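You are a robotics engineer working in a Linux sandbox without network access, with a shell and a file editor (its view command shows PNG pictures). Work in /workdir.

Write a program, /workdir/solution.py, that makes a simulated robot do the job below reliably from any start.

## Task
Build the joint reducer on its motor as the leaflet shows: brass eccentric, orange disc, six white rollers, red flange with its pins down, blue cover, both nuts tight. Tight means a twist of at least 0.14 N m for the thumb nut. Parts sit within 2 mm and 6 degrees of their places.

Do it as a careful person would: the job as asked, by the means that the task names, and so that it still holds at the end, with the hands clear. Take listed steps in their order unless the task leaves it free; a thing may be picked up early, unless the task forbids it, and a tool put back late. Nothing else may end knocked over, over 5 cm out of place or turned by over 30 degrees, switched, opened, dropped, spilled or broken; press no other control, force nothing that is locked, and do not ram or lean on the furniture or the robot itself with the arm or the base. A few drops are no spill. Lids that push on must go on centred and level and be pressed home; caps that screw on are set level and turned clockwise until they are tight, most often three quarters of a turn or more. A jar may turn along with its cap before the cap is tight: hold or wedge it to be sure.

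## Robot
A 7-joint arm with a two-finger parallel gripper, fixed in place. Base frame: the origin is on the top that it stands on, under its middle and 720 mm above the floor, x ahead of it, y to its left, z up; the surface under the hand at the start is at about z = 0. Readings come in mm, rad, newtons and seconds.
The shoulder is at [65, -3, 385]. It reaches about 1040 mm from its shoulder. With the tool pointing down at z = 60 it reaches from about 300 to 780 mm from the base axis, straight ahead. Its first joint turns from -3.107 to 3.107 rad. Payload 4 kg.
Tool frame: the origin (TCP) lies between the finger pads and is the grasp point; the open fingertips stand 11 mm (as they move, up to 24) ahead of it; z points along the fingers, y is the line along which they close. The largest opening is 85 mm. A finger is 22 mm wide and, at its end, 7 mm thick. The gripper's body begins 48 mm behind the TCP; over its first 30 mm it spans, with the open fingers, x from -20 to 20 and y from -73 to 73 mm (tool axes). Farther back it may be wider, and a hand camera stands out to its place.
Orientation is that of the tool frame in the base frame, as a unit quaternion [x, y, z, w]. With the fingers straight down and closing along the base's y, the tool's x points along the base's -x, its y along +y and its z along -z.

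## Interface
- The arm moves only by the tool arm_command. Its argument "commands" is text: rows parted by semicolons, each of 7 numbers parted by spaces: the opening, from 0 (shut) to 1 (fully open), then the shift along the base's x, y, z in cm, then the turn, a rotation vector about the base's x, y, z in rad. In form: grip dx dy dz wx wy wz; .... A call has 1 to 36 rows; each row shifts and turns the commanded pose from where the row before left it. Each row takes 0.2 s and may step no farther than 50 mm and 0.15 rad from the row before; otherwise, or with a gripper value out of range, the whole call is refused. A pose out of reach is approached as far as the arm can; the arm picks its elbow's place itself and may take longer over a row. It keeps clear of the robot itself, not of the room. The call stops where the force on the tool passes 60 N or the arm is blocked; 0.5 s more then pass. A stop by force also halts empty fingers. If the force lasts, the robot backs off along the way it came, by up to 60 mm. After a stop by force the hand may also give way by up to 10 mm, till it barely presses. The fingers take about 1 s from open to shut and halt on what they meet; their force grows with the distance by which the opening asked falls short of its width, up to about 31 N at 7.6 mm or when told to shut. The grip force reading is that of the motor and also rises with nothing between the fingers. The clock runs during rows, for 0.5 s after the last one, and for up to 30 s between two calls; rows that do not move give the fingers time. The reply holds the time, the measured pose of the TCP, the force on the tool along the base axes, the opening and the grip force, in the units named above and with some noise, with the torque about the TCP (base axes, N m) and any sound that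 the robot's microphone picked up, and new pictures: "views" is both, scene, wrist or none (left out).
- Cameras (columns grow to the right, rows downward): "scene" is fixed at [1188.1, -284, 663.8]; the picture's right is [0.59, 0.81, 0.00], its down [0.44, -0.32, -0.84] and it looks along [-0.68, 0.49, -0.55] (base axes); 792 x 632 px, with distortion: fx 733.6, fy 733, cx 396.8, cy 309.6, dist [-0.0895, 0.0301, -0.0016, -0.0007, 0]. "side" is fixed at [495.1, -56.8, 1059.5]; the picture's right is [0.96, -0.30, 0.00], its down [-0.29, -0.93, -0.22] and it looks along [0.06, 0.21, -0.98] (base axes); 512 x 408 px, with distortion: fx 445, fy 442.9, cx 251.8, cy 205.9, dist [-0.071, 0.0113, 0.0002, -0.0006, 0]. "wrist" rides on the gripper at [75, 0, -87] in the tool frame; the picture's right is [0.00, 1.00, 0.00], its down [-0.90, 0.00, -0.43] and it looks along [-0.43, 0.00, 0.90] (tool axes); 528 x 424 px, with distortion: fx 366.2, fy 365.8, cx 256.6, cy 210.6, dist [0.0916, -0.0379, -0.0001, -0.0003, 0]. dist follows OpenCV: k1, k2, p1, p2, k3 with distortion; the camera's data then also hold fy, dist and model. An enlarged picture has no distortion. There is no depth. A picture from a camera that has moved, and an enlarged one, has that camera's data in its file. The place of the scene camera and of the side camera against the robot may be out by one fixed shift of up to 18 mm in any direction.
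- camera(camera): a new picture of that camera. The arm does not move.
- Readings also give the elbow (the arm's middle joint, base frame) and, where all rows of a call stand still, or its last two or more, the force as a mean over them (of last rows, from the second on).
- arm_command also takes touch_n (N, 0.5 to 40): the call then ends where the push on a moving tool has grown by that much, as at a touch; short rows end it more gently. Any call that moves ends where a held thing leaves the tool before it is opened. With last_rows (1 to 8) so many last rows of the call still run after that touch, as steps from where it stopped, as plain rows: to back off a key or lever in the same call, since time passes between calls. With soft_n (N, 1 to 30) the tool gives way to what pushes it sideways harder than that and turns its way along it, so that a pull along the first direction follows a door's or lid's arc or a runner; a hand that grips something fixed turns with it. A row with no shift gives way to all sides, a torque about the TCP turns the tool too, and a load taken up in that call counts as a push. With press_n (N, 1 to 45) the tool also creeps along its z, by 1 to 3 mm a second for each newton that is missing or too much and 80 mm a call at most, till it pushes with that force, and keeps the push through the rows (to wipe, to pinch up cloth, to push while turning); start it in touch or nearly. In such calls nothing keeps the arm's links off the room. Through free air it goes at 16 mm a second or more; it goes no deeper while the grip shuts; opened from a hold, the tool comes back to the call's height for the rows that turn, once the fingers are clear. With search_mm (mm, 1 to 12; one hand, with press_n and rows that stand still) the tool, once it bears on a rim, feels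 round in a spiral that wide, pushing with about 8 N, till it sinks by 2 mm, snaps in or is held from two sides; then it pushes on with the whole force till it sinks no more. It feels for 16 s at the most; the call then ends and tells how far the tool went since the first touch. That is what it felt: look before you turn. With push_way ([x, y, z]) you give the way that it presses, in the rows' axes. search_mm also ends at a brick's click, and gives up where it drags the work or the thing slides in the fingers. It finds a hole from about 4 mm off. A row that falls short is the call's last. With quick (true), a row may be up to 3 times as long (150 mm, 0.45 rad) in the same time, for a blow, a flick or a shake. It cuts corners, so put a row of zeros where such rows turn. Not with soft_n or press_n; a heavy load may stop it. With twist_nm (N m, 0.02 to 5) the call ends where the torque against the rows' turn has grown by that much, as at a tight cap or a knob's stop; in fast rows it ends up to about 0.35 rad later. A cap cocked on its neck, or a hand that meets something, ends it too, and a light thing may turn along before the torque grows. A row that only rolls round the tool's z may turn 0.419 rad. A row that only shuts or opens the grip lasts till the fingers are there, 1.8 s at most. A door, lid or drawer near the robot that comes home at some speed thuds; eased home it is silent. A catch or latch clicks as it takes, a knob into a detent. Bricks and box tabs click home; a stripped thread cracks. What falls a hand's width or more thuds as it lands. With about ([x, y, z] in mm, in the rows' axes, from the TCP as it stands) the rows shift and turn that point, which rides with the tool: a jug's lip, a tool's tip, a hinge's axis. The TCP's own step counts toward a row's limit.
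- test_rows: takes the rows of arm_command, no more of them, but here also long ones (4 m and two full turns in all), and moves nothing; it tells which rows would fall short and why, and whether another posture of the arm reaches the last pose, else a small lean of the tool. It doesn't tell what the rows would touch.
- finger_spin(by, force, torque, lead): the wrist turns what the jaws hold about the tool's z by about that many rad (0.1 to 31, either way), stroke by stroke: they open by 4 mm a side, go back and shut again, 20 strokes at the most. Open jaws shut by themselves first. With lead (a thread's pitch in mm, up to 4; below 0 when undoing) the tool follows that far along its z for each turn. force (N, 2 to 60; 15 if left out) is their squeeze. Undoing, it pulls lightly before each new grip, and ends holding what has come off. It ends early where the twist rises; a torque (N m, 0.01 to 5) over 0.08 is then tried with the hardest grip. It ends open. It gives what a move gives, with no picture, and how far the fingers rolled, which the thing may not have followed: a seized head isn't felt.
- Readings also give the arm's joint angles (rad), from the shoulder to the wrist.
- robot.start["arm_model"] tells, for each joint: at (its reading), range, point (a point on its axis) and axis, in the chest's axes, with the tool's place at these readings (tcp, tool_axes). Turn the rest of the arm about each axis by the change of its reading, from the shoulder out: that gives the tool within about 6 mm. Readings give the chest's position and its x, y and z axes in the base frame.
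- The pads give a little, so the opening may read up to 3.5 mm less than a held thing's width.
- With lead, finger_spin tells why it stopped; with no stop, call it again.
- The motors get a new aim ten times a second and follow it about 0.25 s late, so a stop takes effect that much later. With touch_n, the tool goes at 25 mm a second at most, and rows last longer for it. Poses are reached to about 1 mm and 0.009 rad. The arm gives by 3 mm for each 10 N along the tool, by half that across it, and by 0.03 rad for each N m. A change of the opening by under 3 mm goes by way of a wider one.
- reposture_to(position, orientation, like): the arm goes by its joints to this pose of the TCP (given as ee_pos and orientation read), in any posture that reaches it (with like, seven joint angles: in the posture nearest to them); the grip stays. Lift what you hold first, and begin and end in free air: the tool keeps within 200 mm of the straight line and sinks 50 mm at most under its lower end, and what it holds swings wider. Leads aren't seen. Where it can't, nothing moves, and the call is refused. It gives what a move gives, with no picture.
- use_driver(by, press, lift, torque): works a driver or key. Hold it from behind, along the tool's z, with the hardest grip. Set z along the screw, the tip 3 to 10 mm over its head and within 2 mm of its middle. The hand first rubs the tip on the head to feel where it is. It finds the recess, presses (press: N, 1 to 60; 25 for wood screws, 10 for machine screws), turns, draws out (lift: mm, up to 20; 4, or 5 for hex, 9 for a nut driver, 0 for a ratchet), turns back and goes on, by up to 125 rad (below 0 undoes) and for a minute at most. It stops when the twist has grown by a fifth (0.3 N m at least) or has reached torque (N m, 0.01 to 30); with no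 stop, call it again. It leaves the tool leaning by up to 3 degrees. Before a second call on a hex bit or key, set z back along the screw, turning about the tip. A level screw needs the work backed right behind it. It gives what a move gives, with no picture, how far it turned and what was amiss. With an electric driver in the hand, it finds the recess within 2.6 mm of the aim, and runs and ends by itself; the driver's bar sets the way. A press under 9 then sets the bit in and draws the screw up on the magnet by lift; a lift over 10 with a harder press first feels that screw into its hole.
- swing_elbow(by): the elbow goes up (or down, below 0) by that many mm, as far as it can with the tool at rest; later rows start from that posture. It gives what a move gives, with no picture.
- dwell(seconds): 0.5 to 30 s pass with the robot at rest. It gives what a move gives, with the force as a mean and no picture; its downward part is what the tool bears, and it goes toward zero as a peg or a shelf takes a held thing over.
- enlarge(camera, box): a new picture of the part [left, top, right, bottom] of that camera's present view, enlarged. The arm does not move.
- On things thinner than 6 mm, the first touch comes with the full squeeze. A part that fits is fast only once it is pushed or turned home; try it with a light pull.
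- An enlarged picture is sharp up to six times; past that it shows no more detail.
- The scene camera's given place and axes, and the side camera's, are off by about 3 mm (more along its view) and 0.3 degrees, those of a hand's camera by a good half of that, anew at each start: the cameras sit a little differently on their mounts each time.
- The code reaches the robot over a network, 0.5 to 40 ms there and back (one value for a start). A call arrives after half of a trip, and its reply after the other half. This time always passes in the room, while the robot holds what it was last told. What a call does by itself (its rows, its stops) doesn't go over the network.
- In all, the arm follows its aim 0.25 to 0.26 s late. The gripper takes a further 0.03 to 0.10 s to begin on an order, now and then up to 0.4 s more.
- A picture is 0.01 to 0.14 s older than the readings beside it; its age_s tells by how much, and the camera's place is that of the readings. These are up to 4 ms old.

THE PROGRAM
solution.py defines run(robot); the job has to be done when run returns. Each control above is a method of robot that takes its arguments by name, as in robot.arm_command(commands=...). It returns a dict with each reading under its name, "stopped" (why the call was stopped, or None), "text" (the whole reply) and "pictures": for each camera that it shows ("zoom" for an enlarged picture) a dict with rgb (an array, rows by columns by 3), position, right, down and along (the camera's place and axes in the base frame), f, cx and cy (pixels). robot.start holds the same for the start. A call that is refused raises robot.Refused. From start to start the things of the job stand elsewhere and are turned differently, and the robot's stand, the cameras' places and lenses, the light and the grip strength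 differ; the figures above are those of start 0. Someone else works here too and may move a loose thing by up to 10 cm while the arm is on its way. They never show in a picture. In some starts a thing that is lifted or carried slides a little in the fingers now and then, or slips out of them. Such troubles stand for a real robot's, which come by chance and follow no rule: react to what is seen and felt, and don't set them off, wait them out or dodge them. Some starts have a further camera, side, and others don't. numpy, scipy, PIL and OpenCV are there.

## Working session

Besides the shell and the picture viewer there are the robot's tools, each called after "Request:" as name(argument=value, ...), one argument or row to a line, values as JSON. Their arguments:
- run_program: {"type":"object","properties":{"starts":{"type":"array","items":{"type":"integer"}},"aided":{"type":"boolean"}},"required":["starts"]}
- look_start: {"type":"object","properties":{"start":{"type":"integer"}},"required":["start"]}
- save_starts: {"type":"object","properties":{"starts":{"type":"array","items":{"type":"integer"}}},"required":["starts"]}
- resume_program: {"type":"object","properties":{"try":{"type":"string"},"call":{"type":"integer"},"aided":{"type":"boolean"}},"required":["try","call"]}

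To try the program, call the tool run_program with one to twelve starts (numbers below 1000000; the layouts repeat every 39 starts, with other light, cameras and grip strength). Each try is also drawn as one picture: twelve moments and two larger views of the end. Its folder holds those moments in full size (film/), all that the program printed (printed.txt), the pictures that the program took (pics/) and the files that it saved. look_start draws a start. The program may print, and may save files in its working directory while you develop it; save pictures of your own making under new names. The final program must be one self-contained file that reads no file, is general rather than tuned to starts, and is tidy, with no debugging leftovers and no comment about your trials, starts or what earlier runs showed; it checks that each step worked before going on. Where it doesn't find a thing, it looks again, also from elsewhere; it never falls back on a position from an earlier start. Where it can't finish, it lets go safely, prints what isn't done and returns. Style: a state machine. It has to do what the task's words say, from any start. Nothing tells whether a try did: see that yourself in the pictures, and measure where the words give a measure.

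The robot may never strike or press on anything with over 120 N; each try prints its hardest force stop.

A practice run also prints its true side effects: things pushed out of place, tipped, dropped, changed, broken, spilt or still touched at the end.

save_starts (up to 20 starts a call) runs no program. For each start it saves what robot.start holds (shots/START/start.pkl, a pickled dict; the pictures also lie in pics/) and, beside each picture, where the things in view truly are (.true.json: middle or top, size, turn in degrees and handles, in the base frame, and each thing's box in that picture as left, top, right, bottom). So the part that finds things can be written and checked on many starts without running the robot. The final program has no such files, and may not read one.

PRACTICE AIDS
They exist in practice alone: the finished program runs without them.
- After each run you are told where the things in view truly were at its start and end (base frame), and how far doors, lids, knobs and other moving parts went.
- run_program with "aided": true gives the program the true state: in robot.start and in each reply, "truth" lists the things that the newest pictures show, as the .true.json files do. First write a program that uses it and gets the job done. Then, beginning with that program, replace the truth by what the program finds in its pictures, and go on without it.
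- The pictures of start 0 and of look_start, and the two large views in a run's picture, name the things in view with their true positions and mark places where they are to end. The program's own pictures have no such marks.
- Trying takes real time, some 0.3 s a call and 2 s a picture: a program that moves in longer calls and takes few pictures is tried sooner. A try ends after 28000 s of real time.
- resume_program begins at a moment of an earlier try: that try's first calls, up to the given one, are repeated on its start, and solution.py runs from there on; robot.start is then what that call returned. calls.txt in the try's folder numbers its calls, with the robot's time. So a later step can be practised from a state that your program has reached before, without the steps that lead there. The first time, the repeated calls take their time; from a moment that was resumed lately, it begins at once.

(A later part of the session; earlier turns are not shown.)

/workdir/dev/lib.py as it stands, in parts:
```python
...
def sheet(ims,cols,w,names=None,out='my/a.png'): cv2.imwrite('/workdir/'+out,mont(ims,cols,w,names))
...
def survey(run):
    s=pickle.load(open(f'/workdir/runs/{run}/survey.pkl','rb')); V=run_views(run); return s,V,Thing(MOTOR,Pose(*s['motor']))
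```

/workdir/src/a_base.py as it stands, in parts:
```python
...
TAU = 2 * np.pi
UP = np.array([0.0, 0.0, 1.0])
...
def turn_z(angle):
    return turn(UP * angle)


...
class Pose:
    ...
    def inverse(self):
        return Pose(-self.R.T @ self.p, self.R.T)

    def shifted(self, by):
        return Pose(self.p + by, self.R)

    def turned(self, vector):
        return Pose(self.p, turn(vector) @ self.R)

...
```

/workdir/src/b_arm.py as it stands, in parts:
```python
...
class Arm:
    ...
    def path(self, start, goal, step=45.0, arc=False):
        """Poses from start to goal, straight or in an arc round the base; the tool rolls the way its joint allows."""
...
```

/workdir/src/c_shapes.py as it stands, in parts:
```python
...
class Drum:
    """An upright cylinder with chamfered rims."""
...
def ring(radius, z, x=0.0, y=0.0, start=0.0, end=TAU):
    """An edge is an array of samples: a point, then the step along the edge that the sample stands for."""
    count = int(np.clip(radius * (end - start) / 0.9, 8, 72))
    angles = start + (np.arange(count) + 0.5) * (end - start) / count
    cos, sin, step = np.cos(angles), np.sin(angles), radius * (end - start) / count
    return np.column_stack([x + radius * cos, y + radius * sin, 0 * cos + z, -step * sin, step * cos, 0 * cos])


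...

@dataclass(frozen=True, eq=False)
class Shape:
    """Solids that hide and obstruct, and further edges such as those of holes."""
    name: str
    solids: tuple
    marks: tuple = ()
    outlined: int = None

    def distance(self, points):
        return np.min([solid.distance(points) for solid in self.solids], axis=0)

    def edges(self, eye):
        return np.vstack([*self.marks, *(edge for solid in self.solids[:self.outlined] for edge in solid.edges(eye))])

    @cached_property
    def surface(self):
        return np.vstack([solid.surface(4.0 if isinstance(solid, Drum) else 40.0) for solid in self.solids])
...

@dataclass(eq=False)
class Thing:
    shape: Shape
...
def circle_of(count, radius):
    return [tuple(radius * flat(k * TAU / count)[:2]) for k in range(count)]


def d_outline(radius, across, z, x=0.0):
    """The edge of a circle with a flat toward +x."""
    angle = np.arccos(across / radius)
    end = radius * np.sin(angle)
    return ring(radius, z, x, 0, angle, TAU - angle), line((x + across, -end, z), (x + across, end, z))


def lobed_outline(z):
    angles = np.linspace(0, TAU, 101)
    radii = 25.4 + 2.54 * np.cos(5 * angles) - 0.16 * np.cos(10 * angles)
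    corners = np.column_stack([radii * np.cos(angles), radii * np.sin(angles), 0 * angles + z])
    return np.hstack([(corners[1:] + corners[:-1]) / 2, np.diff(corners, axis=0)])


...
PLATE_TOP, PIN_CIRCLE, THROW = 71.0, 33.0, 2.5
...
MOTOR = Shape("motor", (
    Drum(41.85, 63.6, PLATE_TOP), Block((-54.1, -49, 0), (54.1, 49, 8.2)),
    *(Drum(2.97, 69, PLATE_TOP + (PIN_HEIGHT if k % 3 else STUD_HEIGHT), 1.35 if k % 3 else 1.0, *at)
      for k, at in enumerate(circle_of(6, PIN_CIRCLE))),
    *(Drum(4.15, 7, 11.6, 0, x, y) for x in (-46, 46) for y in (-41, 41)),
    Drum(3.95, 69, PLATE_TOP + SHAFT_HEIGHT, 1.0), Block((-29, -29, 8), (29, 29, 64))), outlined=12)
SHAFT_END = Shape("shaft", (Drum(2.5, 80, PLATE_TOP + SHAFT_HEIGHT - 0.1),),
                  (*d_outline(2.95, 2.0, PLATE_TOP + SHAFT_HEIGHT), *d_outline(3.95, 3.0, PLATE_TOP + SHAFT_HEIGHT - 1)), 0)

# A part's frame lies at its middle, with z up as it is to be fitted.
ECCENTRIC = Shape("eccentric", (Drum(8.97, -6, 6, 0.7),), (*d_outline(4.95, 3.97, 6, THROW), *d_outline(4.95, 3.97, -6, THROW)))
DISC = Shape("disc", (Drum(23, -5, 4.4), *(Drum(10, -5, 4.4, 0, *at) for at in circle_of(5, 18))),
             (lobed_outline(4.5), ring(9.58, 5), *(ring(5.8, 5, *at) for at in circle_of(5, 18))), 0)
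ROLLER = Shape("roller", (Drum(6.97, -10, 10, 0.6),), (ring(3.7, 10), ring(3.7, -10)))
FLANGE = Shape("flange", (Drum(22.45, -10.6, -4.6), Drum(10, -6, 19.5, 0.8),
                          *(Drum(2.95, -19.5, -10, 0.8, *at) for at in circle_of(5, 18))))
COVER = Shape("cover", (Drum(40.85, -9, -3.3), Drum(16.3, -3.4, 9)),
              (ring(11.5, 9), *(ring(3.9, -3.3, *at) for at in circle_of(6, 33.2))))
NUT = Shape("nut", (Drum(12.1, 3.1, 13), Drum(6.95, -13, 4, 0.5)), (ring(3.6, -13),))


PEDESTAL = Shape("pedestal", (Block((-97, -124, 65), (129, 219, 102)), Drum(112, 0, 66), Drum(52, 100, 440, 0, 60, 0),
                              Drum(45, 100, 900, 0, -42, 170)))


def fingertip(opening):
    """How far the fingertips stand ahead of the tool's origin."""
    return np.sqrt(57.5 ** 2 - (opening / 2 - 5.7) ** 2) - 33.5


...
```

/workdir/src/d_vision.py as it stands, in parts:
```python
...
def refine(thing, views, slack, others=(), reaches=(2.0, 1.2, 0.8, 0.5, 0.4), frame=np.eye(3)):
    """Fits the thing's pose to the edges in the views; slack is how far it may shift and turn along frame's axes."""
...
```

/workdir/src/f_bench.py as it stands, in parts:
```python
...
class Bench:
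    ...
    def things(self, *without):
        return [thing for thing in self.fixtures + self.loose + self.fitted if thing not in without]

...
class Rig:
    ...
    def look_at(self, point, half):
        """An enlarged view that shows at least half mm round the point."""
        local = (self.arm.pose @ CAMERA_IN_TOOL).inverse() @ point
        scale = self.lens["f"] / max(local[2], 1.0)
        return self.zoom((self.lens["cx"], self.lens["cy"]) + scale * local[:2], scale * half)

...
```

```bash
cd /workdir && cat src/e_find.py src/f_bench.py src/h_job.py dev/hooks.py dev/x_survey.py dev/lib.py dev/build.py
```

```text
# ---------------------------------------------------------------- finding things in pictures

def motor_guesses(view, count=3):
    """Places where the picture has a dark patch of the motor's size in lighter surroundings, the likeliest first."""
    tone = np.log(view.smooth.max(axis=2) - 16)
    pixels = np.dstack(np.meshgrid(np.arange(0, view.size[0], 2.0), np.arange(0, view.size[1], 2.0)))
    places = view.on_level(pixels, 60.0)
    scale = view.f / np.maximum((places - view.camera.p) @ view.camera.axis, 50.0)[..., None]

    def around(radius):
        return np.array([sample(tone, pixels + scale * radius * flat(k * TAU / 20)[:2], cv2.BORDER_REPLICATE) for k in range(20)])

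    merit = (np.percentile(np.maximum(around(56), around(72)), 10, axis=0)
             - np.percentile(np.vstack([around(13), around(26)]), 65, axis=0))
    merit[(np.linalg.norm(places, axis=2) > 950) | (PEDESTAL.distance(places) < 80)] = -np.inf
    guesses = []
    for _ in range(count):
        guesses.append(at_height(places[np.unravel_index(merit.argmax(), merit.shape)], 0))
        merit[np.linalg.norm(places - guesses[-1], axis=2) < 130] = -np.inf
    return guesses


def fit_motor(view, place):
    rough = best(slide(Thing(MOTOR, Pose(place, turn_z(yaw))), view, 25, 2.0) for yaw in np.radians(np.arange(0, 180, 4)))
    return best(refine(Thing(MOTOR, rough.pose.turned(UP * k * TAU / 6)), [view], (5, 5, 3, 0, 0, 0.1),
                       reaches=(4, 3, 2, 1.2, 0.8, 0.5)) for k in range(3))


def calibrate(sightings):
    """The motor's pose and the hand camera's mounting error that best explain (view, motor's pose in it) pairs."""
    probes = np.array([[40, 0, 95], [-20, 35, 95], [-20, -35, 95], [0, 0, 10.0]])
    first = Pose(at_height(sightings[-1][1].p, 0), turn_z(sightings[-1][1].yaw))

    def unpack(x):
        return nudged(first, np.array([x[0], x[1], 0, 0, 0, x[2]])), Pose(x[3:6], turn(x[6:]))

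    def misses(x):
        motor, error = unpack(x)
        seen = [(view.project(motor @ probes, view.stated @ error) - view.project(pose @ probes)) / view.f
                for view, pose in sightings]
        return np.concatenate([np.ravel(seen) / 0.0007, x[3:6] / (1.5, 1.5, 2.5), x[6:] / 0.003])

    return unpack(optimize.least_squares(misses, np.zeros(9), x_scale=[1, 1, 0.01, 1, 1, 1] + [0.003] * 3, loss="soft_l1").x)


# ---------------------------------------------------------------- the bench, and moving over it

class Bench:
    """What is known to stand on the bench."""

    def __init__(self):
        self.fixtures = [Thing(PEDESTAL, Pose(np.zeros(3)))]
        self.loose = []
        self.fitted = []

    def things(self, *without):
        return [thing for thing in self.fixtures + self.loose + self.fitted if thing not in without]

    def clearance(self, points, margins=0.0, without=(), floor=0.0):
        """How much room the points have beyond their margins, up to 30 mm."""
        room = np.minimum(points[..., 2] - floor, 40.0)
        for thing in self.things(*without):
            room = np.minimum(room, thing.distance(points, 40.0))
        return min(30.0, np.min(room - margins))


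class Rig:
    """The arm and its camera over the bench."""

    def __init__(self, robot):
        self.robot, self.arm, self.bench = robot, Arm(robot), Bench()
        self.lens = robot.start["pictures"]["wrist"]
        self.mount_error = Pose(np.zeros(3))
        self.held = None
        self.floor = 290.0

    def room(self, pose, opening=None, held=None, **options):
        """The clearance of the hand at this pose, with a thing that it holds (posed in the tool's frame)."""
        points, margins = hand_points(round(self.arm.width if opening is None else opening))
        if held:
            points = np.vstack([points, held.pose @ held.shape.surface])
            margins = np.concatenate([margins, np.zeros(len(held.shape.surface))])
        return self.bench.clearance(pose @ points, margins, **options)

    def free(self, pose):
        return self.room(pose, held=self.held, floor=self.floor)

    def route(self, goal):
        """The lowest easy way to the goal that keeps clear of everything, as poses."""
        arm, start = self.arm, self.arm.aim
        room, ease = min(12.0, self.free(start) - 1, self.free(goal) - 1), min(0.15, arm.ease(start), arm.ease(goal)) - 0.1
        top = max(start.p[2], goal.p[2])
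        for level, upright in product((None, *(z for z in (top, 100, 135, 170, 220, 280, 340) if z >= top)), (False, True)):
            ends = [Pose(at_height(pose.p, level or pose.p[2]), pose.R) for pose in (start, goal)]
            stops = [start, ends[0], *([self.neutral(pose) for pose in ends] if upright else []), ends[1], goal]
            poses = [pose for a, b in zip(stops, stops[1:]) if a is start or np.abs(a.p - b.p).max() + np.abs(a.R - b.R).max() > 1e-3
                     for pose in arm.path(a, b, arc=True)]
            if all(arm.ease(pose) >= ease for pose in poses) and all(self.free(pose) >= room for pose in self.dense(poses)):
                return poses
        raise Trouble("there is no free way for the hand")

    def dense(self, poses):
        return [pose for a, b in zip([self.arm.aim, *poses], poses) for pose in self.arm.path(a, b, 24.0)]

    def neutral(self, pose):
        """An easy pose near this one, with the fingers straight down."""
        bearing, radius = self.arm.bearing(pose.p), np.clip(apart(pose.p, self.arm.shoulder), 430, 620)
        return Pose(at_height(self.arm.shoulder + radius * flat(bearing), pose.p[2]), tool_turn(bearing))

    def untwist(self):
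        """Brings the arm back to its usual posture, high above everything."""
        self.arm.move(Pose(at_height(self.arm.pose.p, max(self.arm.pose.p[2], 380)), self.arm.pose.R))
        self.arm.reposture(self.neutral(self.arm.pose))

    def travel(self, goal):
        for _ in range(3):
            self.arm.follow(self.route(goal))
            if self.arm.off(goal, 6.0, 0.04) or self.arm.twisted():
                self.untwist()
            else:
                return
        raise Trouble("the arm does not get where it is sent")

    def stand_off(self, target, distance, slant=0.0, heading=None, spread=0.9):
        """Moves the camera to look at the target, slanted from the vertical toward its heading as nearly as it can."""
        arm, options = self.arm, []
        wanted = lean_and_heading(arm.aim)[1] if heading is None else heading
        for side, off in product(arm.bearing(target) + np.arange(-2.0, 2.1, 0.25), np.arange(-spread, spread + 0.01, 0.1)):
            tool = tool_turn(side, CAMERA_SLANT + slant + off)
            pose = Pose(target - tool @ (CAMERA_IN_TOOL @ (UP * distance)), tool)
            ease = arm.ease(pose)
            if ease > 0.1:
                options.append((abs(off) + (0.1 if heading is None else 0.6) * abs(wrap(side - wanted)) - 0.5 * ease, pose))
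        for _, pose in sorted(options, key=lambda option: option[0]):
            if self.free(pose) > 8:
                return self.travel(pose)
        raise Trouble("the camera cannot get a view of it")

    def view(self, picture):
        return View(picture, self.mount_error, [Thing(hand_shape(round(self.arm.width)), self.arm.pose)])

    def look(self):
        return self.view(self.robot.camera(camera="wrist")["pictures"]["wrist"])

    def zoom(self, middle, half):
        """An enlarged view round this pixel, reaching half pixels up and down."""
        size = np.array(self.lens["rgb"].shape[1::-1])
        half = np.clip(half, size[1] / 12, size[1] / 2 - 1) * size / size[1]
        middle = np.clip(middle, half, size - half)
        box = [int(x) for x in (*(middle - half), *(middle + half))]
        return self.view(self.robot.enlarge(camera="wrist", box=box)["pictures"]["zoom"])

    def look_at(self, point, half):
        """An enlarged view that shows at least half mm round the point."""
        local = (self.arm.pose @ CAMERA_IN_TOOL).inverse() @ point
        scale = self.lens["f"] / max(local[2], 1.0)
        return self.zoom((self.lens["cx"], self.lens["cy"]) + scale * local[:2], scale * half)

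    def tiles(self):
        """Three enlarged views that together show all that the open fingers leave free."""
        size = np.array(self.lens["rgb"].shape[1::-1])
        return [self.zoom(size * middle, 0.28 * size[1]) for middle in ((0.28, 0.3), (0.72, 0.3), (0.5, 0.72))]


# ---------------------------------------------------------------- the job

class Job:
    def __init__(self, robot):
        self.rig = Rig(robot)
        self.arm, self.bench = self.rig.arm, self.rig.bench
        self.motor = None

    def find_motor(self):
        rig = self.rig
        places = [place for name, picture in rig.robot.start["pictures"].items() if name != "wrist"
                  for place in motor_guesses(View(picture), 2)]
        places += [at_height(self.arm.shoulder + 480 * flat(bearing), 0) for bearing in (0, 0.8, -0.8, 1.6, -1.6, 2.4, -2.4)]
        for place in places:
            try:
                rig.stand_off(place, 450, heading=self.arm.bearing(place))
            except Trouble:
                continue
            for guess in motor_guesses(rig.look(), 2):
                view = rig.look_at(guess + 50 * UP, 85)
                motor = fit_motor(view, guess)
                if motor.score > 0.5:
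                    return self.measure_motor(view, motor)
        raise Trouble("the motor is nowhere to be seen")

    def measure_motor(self, view, motor):
        """Looks at the motor from three sides, which also tells how the camera really sits on the hand."""
        rig, sightings, close_ups = self.rig, [(view, motor.pose)], []
        shaft = at_height(motor.pose.p, PLATE_TOP + SHAFT_HEIGHT)
        bearing, rig.floor = self.arm.bearing(shaft), 120.0
        for side in (0.0, 1.75, -1.75):
            rig.stand_off(shaft, 185, -CAMERA_SLANT, bearing + side)
            view = rig.look_at(shaft - 15 * UP, 62)
            seen = refine(slide(motor, view, 10, 1.0), [view], (5, 5, 4, 0.01, 0.01, 0.05), reaches=(3, 2, 1.2, 0.8, 0.5, 0.4, 0.3))
            if seen.score > 0.45:
                sightings.append((view, seen.pose))
                close_ups.append((rig.look_at(shaft, 0), seen.pose))
        if len(close_ups) < 2:
            raise Trouble("the motor could not be measured")
        pose, rig.mount_error = calibrate(sightings)
        scores = [sum(refine(Thing(SHAFT_END, seen.turned(UP * half)), [view], (0.2, 0.2, 0, 0, 0, 0), reaches=(0.4, 0.3)).score
                      for view, seen in close_ups) for half in (0, np.pi)]
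        self.motor = Thing(MOTOR, pose.turned(UP * np.pi * np.argmax(scores)))
        self.bench.fixtures.append(self.motor)
        rig.floor = 290.0
        return scores

    def survey(self):
        middle = self.motor.pose.p
        bearing, views = self.arm.bearing(middle), []
        for place in [middle, *(middle + 260 * flat(bearing + k * TAU / 6) for k in range(6))]:
            try:
                self.rig.stand_off(place, 440, heading=self.arm.bearing(place))
            except Trouble:
                continue
            views += self.rig.tiles()
        return views
import json,functools,pickle,time,traceback
LOG=open('log.txt','w')
def log(*a): print(*a,file=LOG,flush=True)
np.set_printoptions(precision=2,suppress=True,linewidth=220)
TRUTH={}; VIEWS=[]
class Spy:
    def __init__(s,r): s.r=r; s.start=r.start; s.Refused=r.Refused; s.n=0; s.last=r.start; s.take(r.start)
    def take(s,rep):
        for t in rep.get('truth') or []:
            for k in [k for k in TRUTH if k[0]==t['name'] and np.linalg.norm(np.subtract(k[1],t['centre']))<4]: del TRUTH[k]
            TRUTH[(t['name'],tuple(t['centre']))]=t
    def __getattr__(s,k):
        f=getattr(s.r,k)
        def g(**kw):
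            rep=f(**kw); s.n+=1; s.take(rep); s.last=rep; return rep
        return g
_view=Rig.view
def view(self,picture):
    v=_view(self,picture); v.n=self.robot.n
    VIEWS.append(dict(n=v.n,pic={k:x for k,x in picture.items() if k!='rgb'},tool=(self.arm.pose.p,self.arm.pose.R),width=self.arm.width,mount=(self.mount_error.p,self.mount_error.R)))
    pickle.dump(VIEWS,open('views.pkl','wb')); return v
Rig.view=view
_untwist=Rig.untwist
def untwist(self):
    log('UNTWIST',self.arm.pose.p,self.arm.joints); _untwist(self)
Rig.untwist=untwist
def run(robot):
    robot=Spy(robot); job=Job(robot)
    tr=Rig.travel
    def travel(self,g):
        t=time.process_time(); tr(self,g); log(robot.n,'travel',g.p,self.arm.pose.p-g.p,self.arm.joints,np.array(self.arm.posture(g)),round(time.process_time()-t,1))
    Rig.travel=travel
    sc=job.find_motor(); n=robot.n
    print('flat',np.array(sc),job.motor.pose.p[:2],round(np.degrees(job.motor.pose.yaw),2),n)
    vs=job.survey()
    pickle.dump(dict(motor=(job.motor.pose.p,job.motor.pose.R),survey=[v.n for v in vs],truth=list(TRUTH.values()),flat=sc),open('survey.pkl','wb'))
import sys,json,glob,os,pickle,time
sys.path.insert(0,'/workdir/dev')
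exec(''.join(open(f).read() for f in sorted(glob.glob('/workdir/src/*.py'))),globals())
from mont import mont
np.set_printoptions(precision=2,suppress=True,linewidth=200)
def pic(path):
    path=path[:-4] if path.endswith('.png') else path[:-5] if path.endswith('.json') else path
    d=json.load(open(path+'.json')); d['rgb']=cv2.imread(path+'.png')[:,:,::-1].copy(); return d
def draw(view,things,k=2,others=(),crop=None,col=(0,255,0)):
    im=cv2.resize(view.rgb[:,:,::-1],None,fx=k,fy=k,interpolation=cv2.INTER_CUBIC); allp=[]
    for t in things:
        _,px,n,w=view.outline(t,others); allp+=list(px)
        for p in px: cv2.circle(im,tuple(int(x) for x in np.round(((p+.5)*k-.5)*16)),12,col,-1,cv2.LINE_AA,4)
    if crop and allp:
        allp=np.array(allp)*k; c=(allp.min(0)+allp.max(0))/2; h=(allp.max(0)-allp.min(0)).max()/2*crop
        im=im[int(max(0,c[1]-h)):int(c[1]+h),int(max(0,c[0]-h*1.25)):int(c[0]+h*1.25)]
    return im
if os.path.exists('/workdir/my/a.png'): os.remove('/workdir/my/a.png')
def sheet(ims,cols,w,names=None,out='my/a.png'): cv2.imwrite('/workdir/'+out,mont(ims,cols,w,names))
def run_views(run):
    """views of a run by call number"""
    fs=sorted(f for f in glob.glob(f'/workdir/runs/{run}/pics/*.png') if not os.path.basename(f).startswith('000'))
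    fs.sort(key=lambda f:int(os.path.basename(f).split('_')[0]))
    recs=pickle.load(open(f'/workdir/runs/{run}/views.pkl','rb'))
    class L(dict):
        def __missing__(s,n):
            k=[r['n'] for r in recs].index(n); r=recs[k]; f=[fs[k]]
            v=View({**r['pic'],'rgb':cv2.imread(f[0])[:,:,::-1]},Pose(*r['mount']),[Thing(hand_shape(round(r['width'])),Pose(*r['tool']))]); v.n=n; v.tool=Pose(*r['tool']); v.width=r['width']; s[n]=v; return v
    d=L(); d.off=[]; d.recs=recs; d.ns=[r['n'] for r in recs]; return d
SURVEYS=sorted(os.path.basename(f) for f in glob.glob('/workdir/runs/01[01]_*'))
def survey(run):
    s=pickle.load(open(f'/workdir/runs/{run}/survey.pkl','rb')); V=run_views(run); return s,V,Thing(MOTOR,Pose(*s['motor']))
import sys,glob
tail=sys.argv[1:] 
s=''.join(open(f).read() for f in sorted(glob.glob('/workdir/src/*.py')))
for t in tail: s+='\n\n'+open(t).read()
open('/workdir/solution.py','w').write(s)
```

View /workdir/start0/pics/000_scene.png

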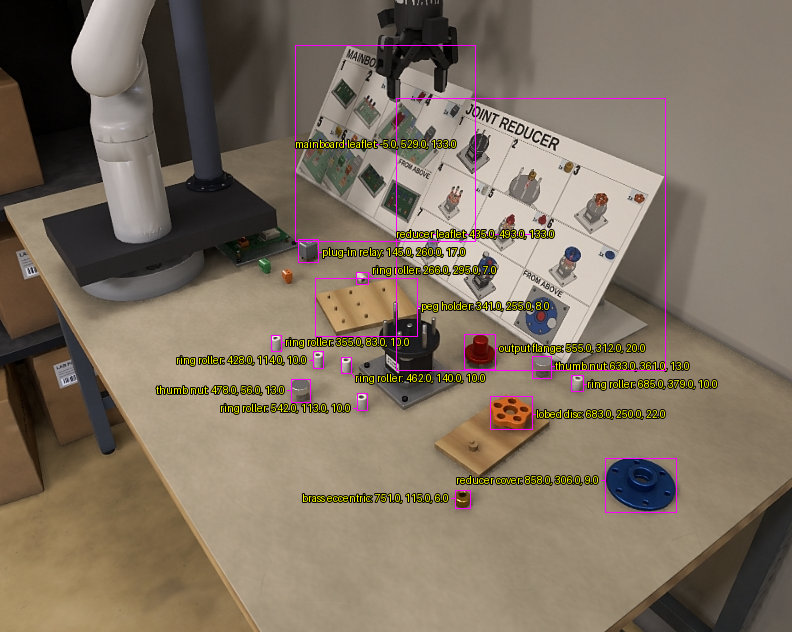

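```bash
cd /workdir && cat dev/t_flat.py dev/mont.py; python3 - <<'E'
import sys; sys.path.insert(0,'dev')
from lib import *
s,V,m=survey('010_start0')
print(s['survey'], len(V.ns))
for t in s['truth']: print(t)
sheet([V[n].rgb[:,:,::-1] for n in s['survey']],6,330,[str(n) for n in s['survey']])
print(V[s['survey'][0]].size)
E
```

```text
from lib import *
ims=[];nm=[]
for r in SURVEYS:
    s,V,M=survey(r); ns=[x['n'] for x in V.recs if x['n']<s['survey'][0] and x['pic']['f']>2000]
    mo=Pose(*V.recs[-1]['mount']); sc=[]
    for n in ns:
        v=V[n]; v.camera=v.stated@mo
        sc.append([refine(Thing(SHAFT_END,M.pose.turned(UP*h)),[v],(.2,.2,0,0,0,0),reaches=(.4,.3)).score for h in(0,np.pi)])
    print(r,np.array(sc).ravel())
    if r[-2:] in('t5','t6','26','32','t9'):
        for n in ns: ims.append(draw(V[n],[Thing(SHAFT_END,M.pose)],3,crop=1.6)); nm.append(r[-3:])
sheet(ims,6,260,nm)
#!/usr/bin/env python3
"""mont.py out cols width files...  : contact sheet"""
import sys,cv2,numpy as np,os
def mont(ims,cols,w,names=None):
    h=int(w*0.8); T=[]
    for i,im in enumerate(ims):
        if im is None: im=np.zeros((h,w,3),np.uint8)
        if im.ndim==2: im=cv2.cvtColor(im,cv2.COLOR_GRAY2BGR)
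        k=min(w/im.shape[1],h/im.shape[0]); im=cv2.resize(im,(int(im.shape[1]*k),int(im.shape[0]*k)),interpolation=cv2.INTER_AREA if k<1 else cv2.INTER_CUBIC)
        t=np.zeros((h,w,3),np.uint8); t[:im.shape[0],:im.shape[1]]=im
        if names: cv2.putText(t,str(names[i]),(3,13),0,0.45,(0,255,255),1)
        T.append(t)
    while len(T)%cols: T.append(np.zeros((h,w,3),np.uint8))
    return np.vstack([np.hstack(T[i:i+cols]) for i in range(0,len(T),cols)])
if __name__=='__main__':
    fs=sys.argv[4:]
    cv2.imwrite(sys.argv[1],mont([cv2.imread(f) for f in fs],int(sys.argv[2]),int(sys.argv[3]),[os.path.basename(f)[:-4] for f in fs]))
[14, 15, 16, 18, 19, 20, 22, 23, 24, 26, 27, 28, 30, 31, 32, 37, 38, 39, 41, 42, 43] 29
{'name': 'mainboard leaflet', 'centre': [-5.0, 529.0, 133.0], 'size': [420.0, 193.0, 265.0], 'yaw': 0.0, 'tilt': 0, 'foot_top_z': [0.0, 265.0]}
{'name': 'reducer leaflet', 'centre': [435.0, 493.0, 133.0], 'size': [420.0, 193.0, 265.0], 'yaw': 0.0, 'tilt': 0, 'foot_top_z': [0.0, 265.0]}
{'name': 'power connector', 'centre': [195.0, 190.0, 11.0], 'size': [15.0, 13.0, 21.0], 'yaw': -5.0, 'tilt': 0, 'foot_top_z': [0.0, 21.0]}
{'name': 'peg holder', 'centre': [341.0, 255.0, 8.0], 'size': [116.0, 140.0, 15.0], 'yaw': -14.0, 'tilt': 0, 'foot_top_z': [0.0, 15.0]}
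{'name': 'motor connector', 'centre': [140.0, 175.0, 11.0], 'size': [20.0, 13.0, 21.0], 'yaw': 3.0, 'tilt': 0, 'foot_top_z': [0.0, 21.0]}
{'name': 'plug-in relay', 'centre': [145.0, 260.0, 17.0], 'size': [24.0, 26.0, 33.0], 'yaw': 6.0, 'tilt': 0, 'foot_top_z': [0.0, 33.0]}
{'name': 'brass eccentric', 'centre': [751.0, 115.0, 6.0], 'size': [18.0, 18.0, 12.0], 'yaw': -28.0, 'tilt': 0, 'foot_top_z': [0.0, 12.0]}
{'name': 'lobed disc', 'centre': [683.0, 250.0, 22.0], 'size': [53.0, 54.0, 10.0], 'yaw': 22.0, 'tilt': 0, 'foot_top_z': [17.0, 27.0]}
{'name': 'ring roller', 'centre': [462.0, 140.0, 10.0], 'size': [14.0, 13.0, 20.0], 'yaw': 73.0, 'tilt': 0, 'foot_top_z': [0.0, 20.0]}
{'name': 'ring roller', 'centre': [266.0, 295.0, 7.0], 'size': [14.0, 13.0, 20.0], 'yaw': -101.0, 'tilt': 90, 'foot_top_z': [-2.0, 15.0]}
{'name': 'ring roller', 'centre': [685.0, 379.0, 10.0], 'size': [14.0, 13.0, 20.0], 'yaw': 113.0, 'tilt': 0, 'foot_top_z': [0.0, 20.0]}
{'name': 'ring roller', 'centre': [355.0, 83.0, 10.0], 'size': [14.0, 13.0, 20.0], 'yaw': 11.0, 'tilt': 0, 'foot_top_z': [0.0, 20.0]}
{'name': 'ring roller', 'centre': [428.0, 114.0, 10.0], 'size': [14.0, 13.0, 20.0], 'yaw': -74.0, 'tilt': 0, 'foot_top_z': [0.0, 20.0]}
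{'name': 'ring roller', 'centre': [542.0, 113.0, 10.0], 'size': [14.0, 13.0, 20.0], 'yaw': -31.0, 'tilt': 0, 'foot_top_z': [0.0, 20.0]}
{'name': 'output flange', 'centre': [555.0, 312.0, 20.0], 'size': [45.0, 43.0, 39.0], 'yaw': 3.0, 'tilt': 0, 'foot_top_z': [0.0, 39.0]}
{'name': 'reducer cover', 'centre': [858.0, 306.0, 9.0], 'size': [82.0, 81.0, 18.0], 'yaw': 78.0, 'tilt': 0, 'foot_top_z': [0.0, 18.0]}
{'name': 'thumb nut', 'centre': [478.0, 56.0, 13.0], 'size': [25.0, 25.0, 26.0], 'yaw': -5.0, 'tilt': 0, 'foot_top_z': [0.0, 26.0]}
{'name': 'thumb nut', 'centre': [633.0, 361.0, 13.0], 'size': [25.0, 25.0, 26.0], 'yaw': 2.0, 'tilt': 0, 'foot_top_z': [0.0, 26.0]}
{'name': 'disc holder', 'centre': [689.0, 219.0, 11.0], 'size': [76.0, 140.0, 21.0], 'yaw': 7.0, 'tilt': 0, 'foot_top_z': [0.0, 21.0]}
[528 425]
```

View /workdir/my/a.png

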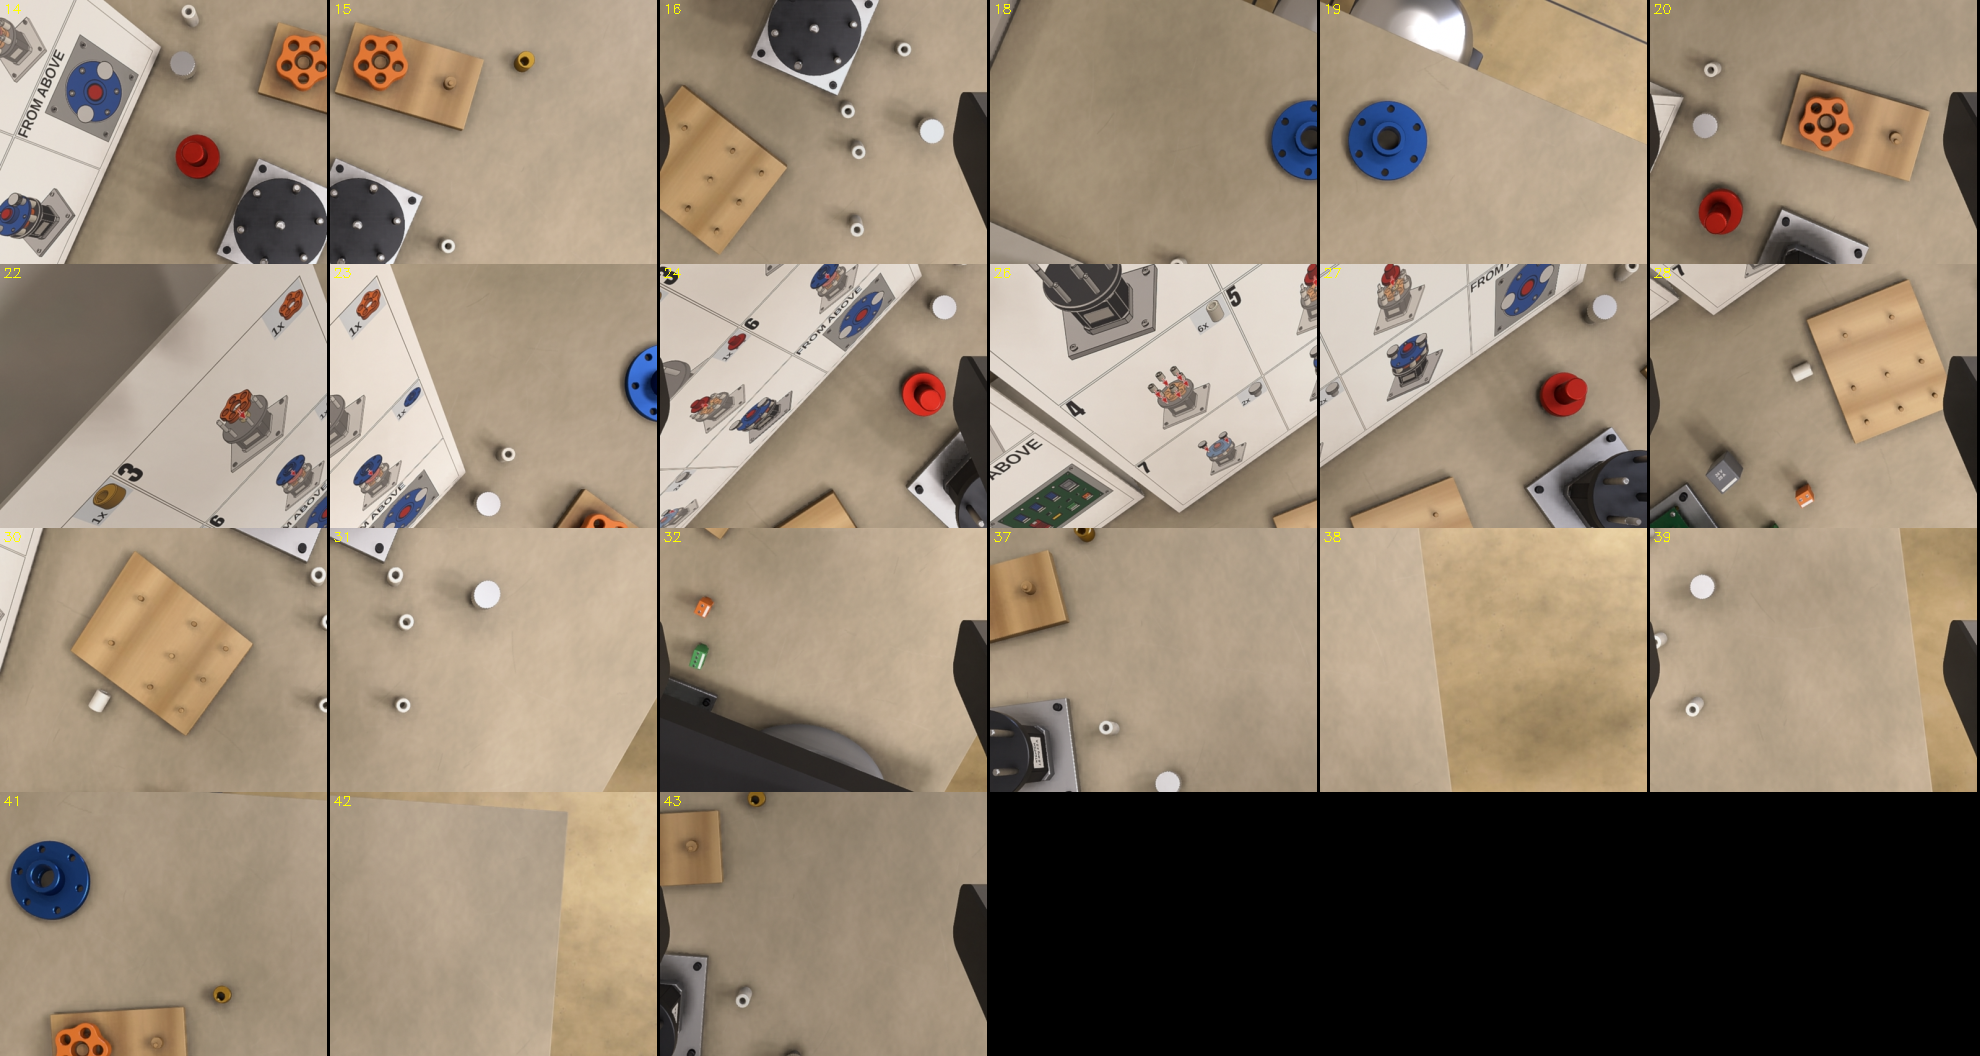

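```bash
cd /workdir && python3 - <<'E'
import sys; sys.path.insert(0,'dev')
from lib import *
# irregular parts: reach and direction
for s in range(39):
    seen={}
    for f in glob.glob(f'shots/{s}/pics/*.true.json'):
        d=json.load(open(f)); d=d if isinstance(d,list) else d.get('things',d)
        for t in d: seen[(t['name'],tuple(t['centre']))]=t
    o=[]
    for t in seen.values():
        if t['name'] in('ring roller','thumb nut','brass eccentric','lobed disc','output flange','reducer cover'):
            r=np.hypot(t['centre'][0]-60,t['centre'][1])
            if t['tilt']>3 or r>760 or r<250: o.append(f"{t['name'].split()[1][:4]} r{r:.0f} t{t['tilt']} z{t['centre'][2]:.0f}")
    if o: print(s,'; '.join(o))
E
```

```text
0 roll r360 t90 z7; cove r855 t0 z9
1 roll r223 t0 z10; cove r786 t0 z9
2 cove r848 t0 z9
3 ecce r782 t0 z6; cove r865 t0 z9; nut r372 t71 z11
4 roll r234 t0 z10; cove r845 t0 z9
5 ecce r539 t90 z9; disc r852 t0 z22; roll r586 t90 z7; flan r936 t0 z20
6 ecce r853 t0 z6; cove r841 t0 z9; nut r518 t180 z13
7 roll r565 t90 z7; cove r806 t0 z9; nut r565 t180 z13
8 cove r810 t0 z9
9 cove r894 t0 z9; nut r420 t151 z17
10 ecce r677 t90 z9; cove r879 t0 z9
11 disc r765 t0 z22; roll r766 t0 z10
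12 disc r770 t0 z22; cove r780 t0 z9
13 roll r337 t90 z7; flan r801 t0 z20
14 ecce r866 t0 z6; cove r809 t0 z9
15 flan r803 t0 z20; cove r824 t0 z9
16 roll r221 t0 z10
17 ecce r915 t0 z6; roll r522 t90 z7; flan r837 t0 z20
18 flan r901 t0 z20; cove r907 t0 z9
19 disc r765 t0 z22; cove r881 t0 z9
20 roll r202 t0 z10; roll r236 t0 z10; nut r158 t0 z13
21 cove r797 t0 z9
22 ecce r524 t180 z6; disc r844 t0 z22; roll r764 t0 z10
23 ecce r790 t0 z6; roll r561 t90 z7; flan r779 t0 z20
24 cove r782 t0 z9; nut r180 t0 z13
25 ecce r386 t90 z9; disc r761 t0 z22; cove r958 t0 z9
26 ecce r800 t0 z12; cove r809 t0 z9
27 flan r168 t0 z20; nut r219 t0 z13
28 flan r786 t0 z20; cove r881 t0 z9; nut r501 t180 z13
29 cove r767 t0 z9
30 ecce r820 t0 z6; roll r427 t90 z7; roll r244 t90 z7; cove r874 t0 z9
31 ecce r864 t0 z6; roll r632 t90 z7
32 roll r617 t90 z7; roll r489 t90 z7; cove r817 t0 z9
33 ecce r587 t90 z9; roll r229 t0 z10; roll r770 t0 z10; cove r781 t0 z9
35 roll r245 t0 z10; cove r796 t0 z9
36 cove r869 t0 z9
37 ecce r827 t0 z6; roll r346 t90 z7
38 ecce r843 t0 z6; roll r542 t90 z7; nut r774 t0 z13
```

```bash
cd /workdir && python3 - <<'E'
import re
s=open('src/c_shapes.py').read()
a=s.index("# A part's frame lies"); b=s.index('PEDESTAL = ')
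s=s[:a]+'''# A part's frame lies at its middle, with z up as it is to be fitted.
ECCENTRIC = Part("eccentric", (Drum(8.97, -6, 6, 0.7),), (*d_outline(4.95, 3.97, 6, THROW), *d_outline(4.95, 3.97, -6, THROW)),
                 band=Drum(8.97, -6, 6), depth=8.0, fold=1, reversible=True)
DISC = Part("disc", (Drum(23, -5, 4.4), *(Drum(10, -5, 4.4, 0, *at) for at in circle_of(5, 18))),
            (lobed_outline(4.5), ring(9.58, 5), *(ring(5.8, 5, *at) for at in circle_of(5, 18))), 0,
            band=Drum(26.9, -5, 5, x=THROW), depth=8.0, fold=5, reversible=True, lobed=True)
ROLLER = Part("roller", (Drum(6.97, -10, 10, 0.6),), (ring(3.7, 10), ring(3.7, -10)),
              band=Drum(6.97, -10, 10), depth=7.0, reversible=True)
FLANGE = Part("flange", (Drum(22.45, -10.6, -4.6), Drum(10, -6, 19.5, 0.8),
                         *(Drum(2.95, -19.5, -10, 0.8, *at) for at in circle_of(5, 18))),
              band=Drum(10, -4, 19.5), depth=13.0, fold=5)
COVER = Part("cover", (Drum(40.85, -9, -3.3), Drum(16.3, -3.4, 9)),
             (ring(11.5, 9), *(ring(3.9, -3.3, *at) for at in circle_of(6, 33.2))),
             band=Drum(16.3, -3, 9), depth=9.5, fold=6)
NUT = Part("nut", (Drum(12.1, 3.1, 13), Drum(6.95, -13, 4, 0.5)), (ring(3.6, -13),), band=Drum(12.1, 3.1, 13), depth=8.0)

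'''+s[b:]
s=s.replace('''@dataclass(eq=False)
class Thing:''','''@dataclass(frozen=True, eq=False)
class Part(Shape):
    """A shape to be fitted: the fingers take its band and reach depth below the band's top."""
    band: Drum = None
    depth: float = 0.0
    fold: int = 24
    reversible: bool = False
    lobed: bool = False

    def turns(self):
        """The turns about its axis that leave it the same."""
        return [Pose(np.zeros(3), turn_z(k * TAU / self.fold)) for k in range(self.fold)]


@dataclass(eq=False)
class Thing:''')
open('src/c_shapes.py','w').write(s)
E
cat > src/g_plan.py <<'E'


# ---------------------------------------------------------------- planning grasps

LEANS = np.radians([0, 15, 30, 45, 55, 62, -15, -28, -35])
HEADINGS = np.arange(24) * TAU / 24
DOWNWARD = np.diag([1.0, -1.0, -1.0])


@dataclass
class Stance:
    """Where the tool takes or leaves a part, and the pose in free air that it comes from and goes back to."""
    pose: Pose
    hover: Pose
    width: float
    opening: float
    merit: float


class Planner:
    def __init__(self, rig):
        self.rig, self.arm = rig, rig.arm

    def stance(self, pose, width, part, guided=False):
        """The best way to grip or release the part with the tool at this pose, if any; a guided part may touch things."""
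        rig, ease = self.rig, self.arm.ease(pose)
        if ease < 0.05:
            return None
        rooms = {width + 2 * gap: min(rig.room(pose, width + 2 * gap, without=[part]), gap - 1) for gap in (4.5, 2.5)}
        opening = max(rooms, key=rooms.get)
        room = min(rooms[opening], rig.room(pose, width, without=[part]))
        if room < 0.5:
            return None
        held = Thing(part.shape, pose.inverse() @ part.pose)
        for way in (UP, -pose.axis):
            least = room
            for distance in (6, 12, 20, 30, 40, 50, 60, 75, 90, 110):
                hover = pose.shifted(way * distance + UP * 4)
                least = min(least, rig.room(hover, opening, None if guided else held, without=[part]))
                if least < 0.5 or self.arm.ease(hover) < 0.05:
                    break
                if rig.room(hover, opening, held, without=[part], floor=LOW_FLOOR) > 9:
                    return Stance(pose, hover, width, opening, 0.3 * least + min(ease, 0.7))
        return None

    def seating(self, held, seat):
        """The best stance that puts a held part (posed in the tool's frame) on its seat."""
        width = 2 * held.shape.band.radius
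        stances = [self.stance(seat @ spin @ held.pose.inverse(), width, Thing(held.shape, seat @ spin), True)
                   for spin in held.shape.turns()]
        return max(filter(None, stances), key=lambda stance: stance.merit, default=None)

    def straight_grasp(self, part, seat):
        """A grasp along the part's axis, with which it can be fitted."""
        shape, width = part.shape, 2 * part.shape.band.radius
        origin = np.array([shape.band.x, 0, shape.band.high - shape.depth + fingertip(width)])
        if shape.lobed:
            grasps = [spin @ Pose(origin, turn_z(roll) @ DOWNWARD) for spin in shape.turns() for roll in (0, np.pi)]
        else:
            grasps = [Pose(origin, turn_z(roll) @ DOWNWARD) for roll in HEADINGS]
        stances = sorted(filter(None, (self.stance(part.pose @ grasp, width, part) for grasp in grasps)),
                         key=lambda stance: -stance.merit)
        chosen, most = None, -np.inf
        for stance in stances:
            if stance.merit + 1.45 <= most:
                break
            seating = self.seating(Thing(shape, stance.pose.inverse() @ part.pose), seat)
            if seating and stance.merit + seating.merit > most:
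                chosen, most = stance, stance.merit + seating.merit
                if shape.fold > 1 and not shape.lobed:
                    break
        return chosen
E
python3 - <<'E'
s=open('/workdir/src/f_bench.py').read()
s=s.replace("class Bench:","HIGH_FLOOR, LOW_FLOOR = 290.0, 42.0\n\n\nclass Bench:").replace("self.floor = 290.0","self.floor = HIGH_FLOOR")
open('/workdir/src/f_bench.py','w').write(s)
s=open('/workdir/src/h_job.py').read()
s=s.replace("close_ups.append((rig.look_at(shaft, 0), seen.pose))","close_ups.append(rig.look_at(shaft, 0))")
a=s.index("        scores = [sum("); b=s.index("    def survey")
s=s[:a]+'''        for view in close_ups:
            view.camera = view.stated @ rig.mount_error
        scores = [sum(refine(Thing(SHAFT_END, pose.turned(UP * half)), [view], (0.2, 0.2, 0, 0, 0, 0), reaches=(0.4, 0.3)).score
                      for view in close_ups) for half in (0, np.pi)]
        self.motor = Thing(MOTOR, pose.turned(UP * np.pi * np.argmax(scores)))
        self.bench.fixtures.append(self.motor)
        rig.floor = HIGH_FLOOR
        return scores

'''+s[b:]
open('/workdir/src/h_job.py','w').write(s)
E
python3 - <<'E'
import sys; sys.path.insert(0,'/workdir/dev')
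from lib import *
for r in ['010_start0','011_start3','011_start24']:
    s,V,m=survey(r)
    print(r,m.pose.p,np.degrees(m.pose.yaw))
    for t in s['truth']:
        if t['name'] in ('mainboard leaflet','reducer leaflet','peg holder','disc holder') or 'board' in t['name']: print('  ',t)
import pickle
print(pickle.load(open('/workdir/shots/1/start.pkl','rb')).keys())
E
```

```text
010_start0 [524.96 204.09   0.  ] -179.9623324012426
   {'name': 'mainboard leaflet', 'centre': [-5.0, 529.0, 133.0], 'size': [420.0, 193.0, 265.0], 'yaw': 0.0, 'tilt': 0, 'foot_top_z': [0.0, 265.0]}
   {'name': 'reducer leaflet', 'centre': [435.0, 493.0, 133.0], 'size': [420.0, 193.0, 265.0], 'yaw': 0.0, 'tilt': 0, 'foot_top_z': [0.0, 265.0]}
   {'name': 'peg holder', 'centre': [341.0, 255.0, 8.0], 'size': [116.0, 140.0, 15.0], 'yaw': -14.0, 'tilt': 0, 'foot_top_z': [0.0, 15.0]}
   {'name': 'disc holder', 'centre': [689.0, 219.0, 11.0], 'size': [76.0, 140.0, 21.0], 'yaw': 7.0, 'tilt': 0, 'foot_top_z': [0.0, 21.0]}
011_start3 [526.14 254.94   0.  ] 179.87087486744548
   {'name': 'reducer leaflet', 'centre': [446.0, 574.0, 133.0], 'size': [420.0, 193.0, 265.0], 'yaw': -1.0, 'tilt': 0, 'foot_top_z': [0.0, 265.0]}
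   {'name': 'peg holder', 'centre': [360.0, 265.0, 8.0], 'size': [116.0, 140.0, 15.0], 'yaw': 0.0, 'tilt': 0, 'foot_top_z': [0.0, 15.0]}
   {'name': 'disc holder', 'centre': [641.0, 154.0, 11.0], 'size': [76.0, 140.0, 21.0], 'yaw': -29.0, 'tilt': 0, 'foot_top_z': [0.0, 21.0]}
011_start24 [ 480.   -190.92    0.  ] 135.06878044795928
   {'name': 'reducer leaflet', 'centre': [687.0, 32.0, 133.0], 'size': [420.0, 193.0, 265.0], 'yaw': -43.0, 'tilt': 0, 'foot_top_z': [0.0, 265.0]}
   {'name': 'peg holder', 'centre': [371.0, -67.0, 8.0], 'size': [116.0, 140.0, 15.0], 'yaw': -45.0, 'tilt': 0, 'foot_top_z': [0.0, 15.0]}
   {'name': 'disc holder', 'centre': [615.0, -297.0, 11.0], 'size': [76.0, 140.0, 21.0], 'yaw': -62.0, 'tilt': 0, 'foot_top_z': [0.0, 21.0]}
dict_keys(['stopped', 'text', 'clock', 'ee_pos', 'orientation', 'force', 'ft_torque', 'gripper_width', 'gripper_force', 'joint angles', 'elbow', 'chest position', 'chest axes', 'pictures', 'arm_model'])
```

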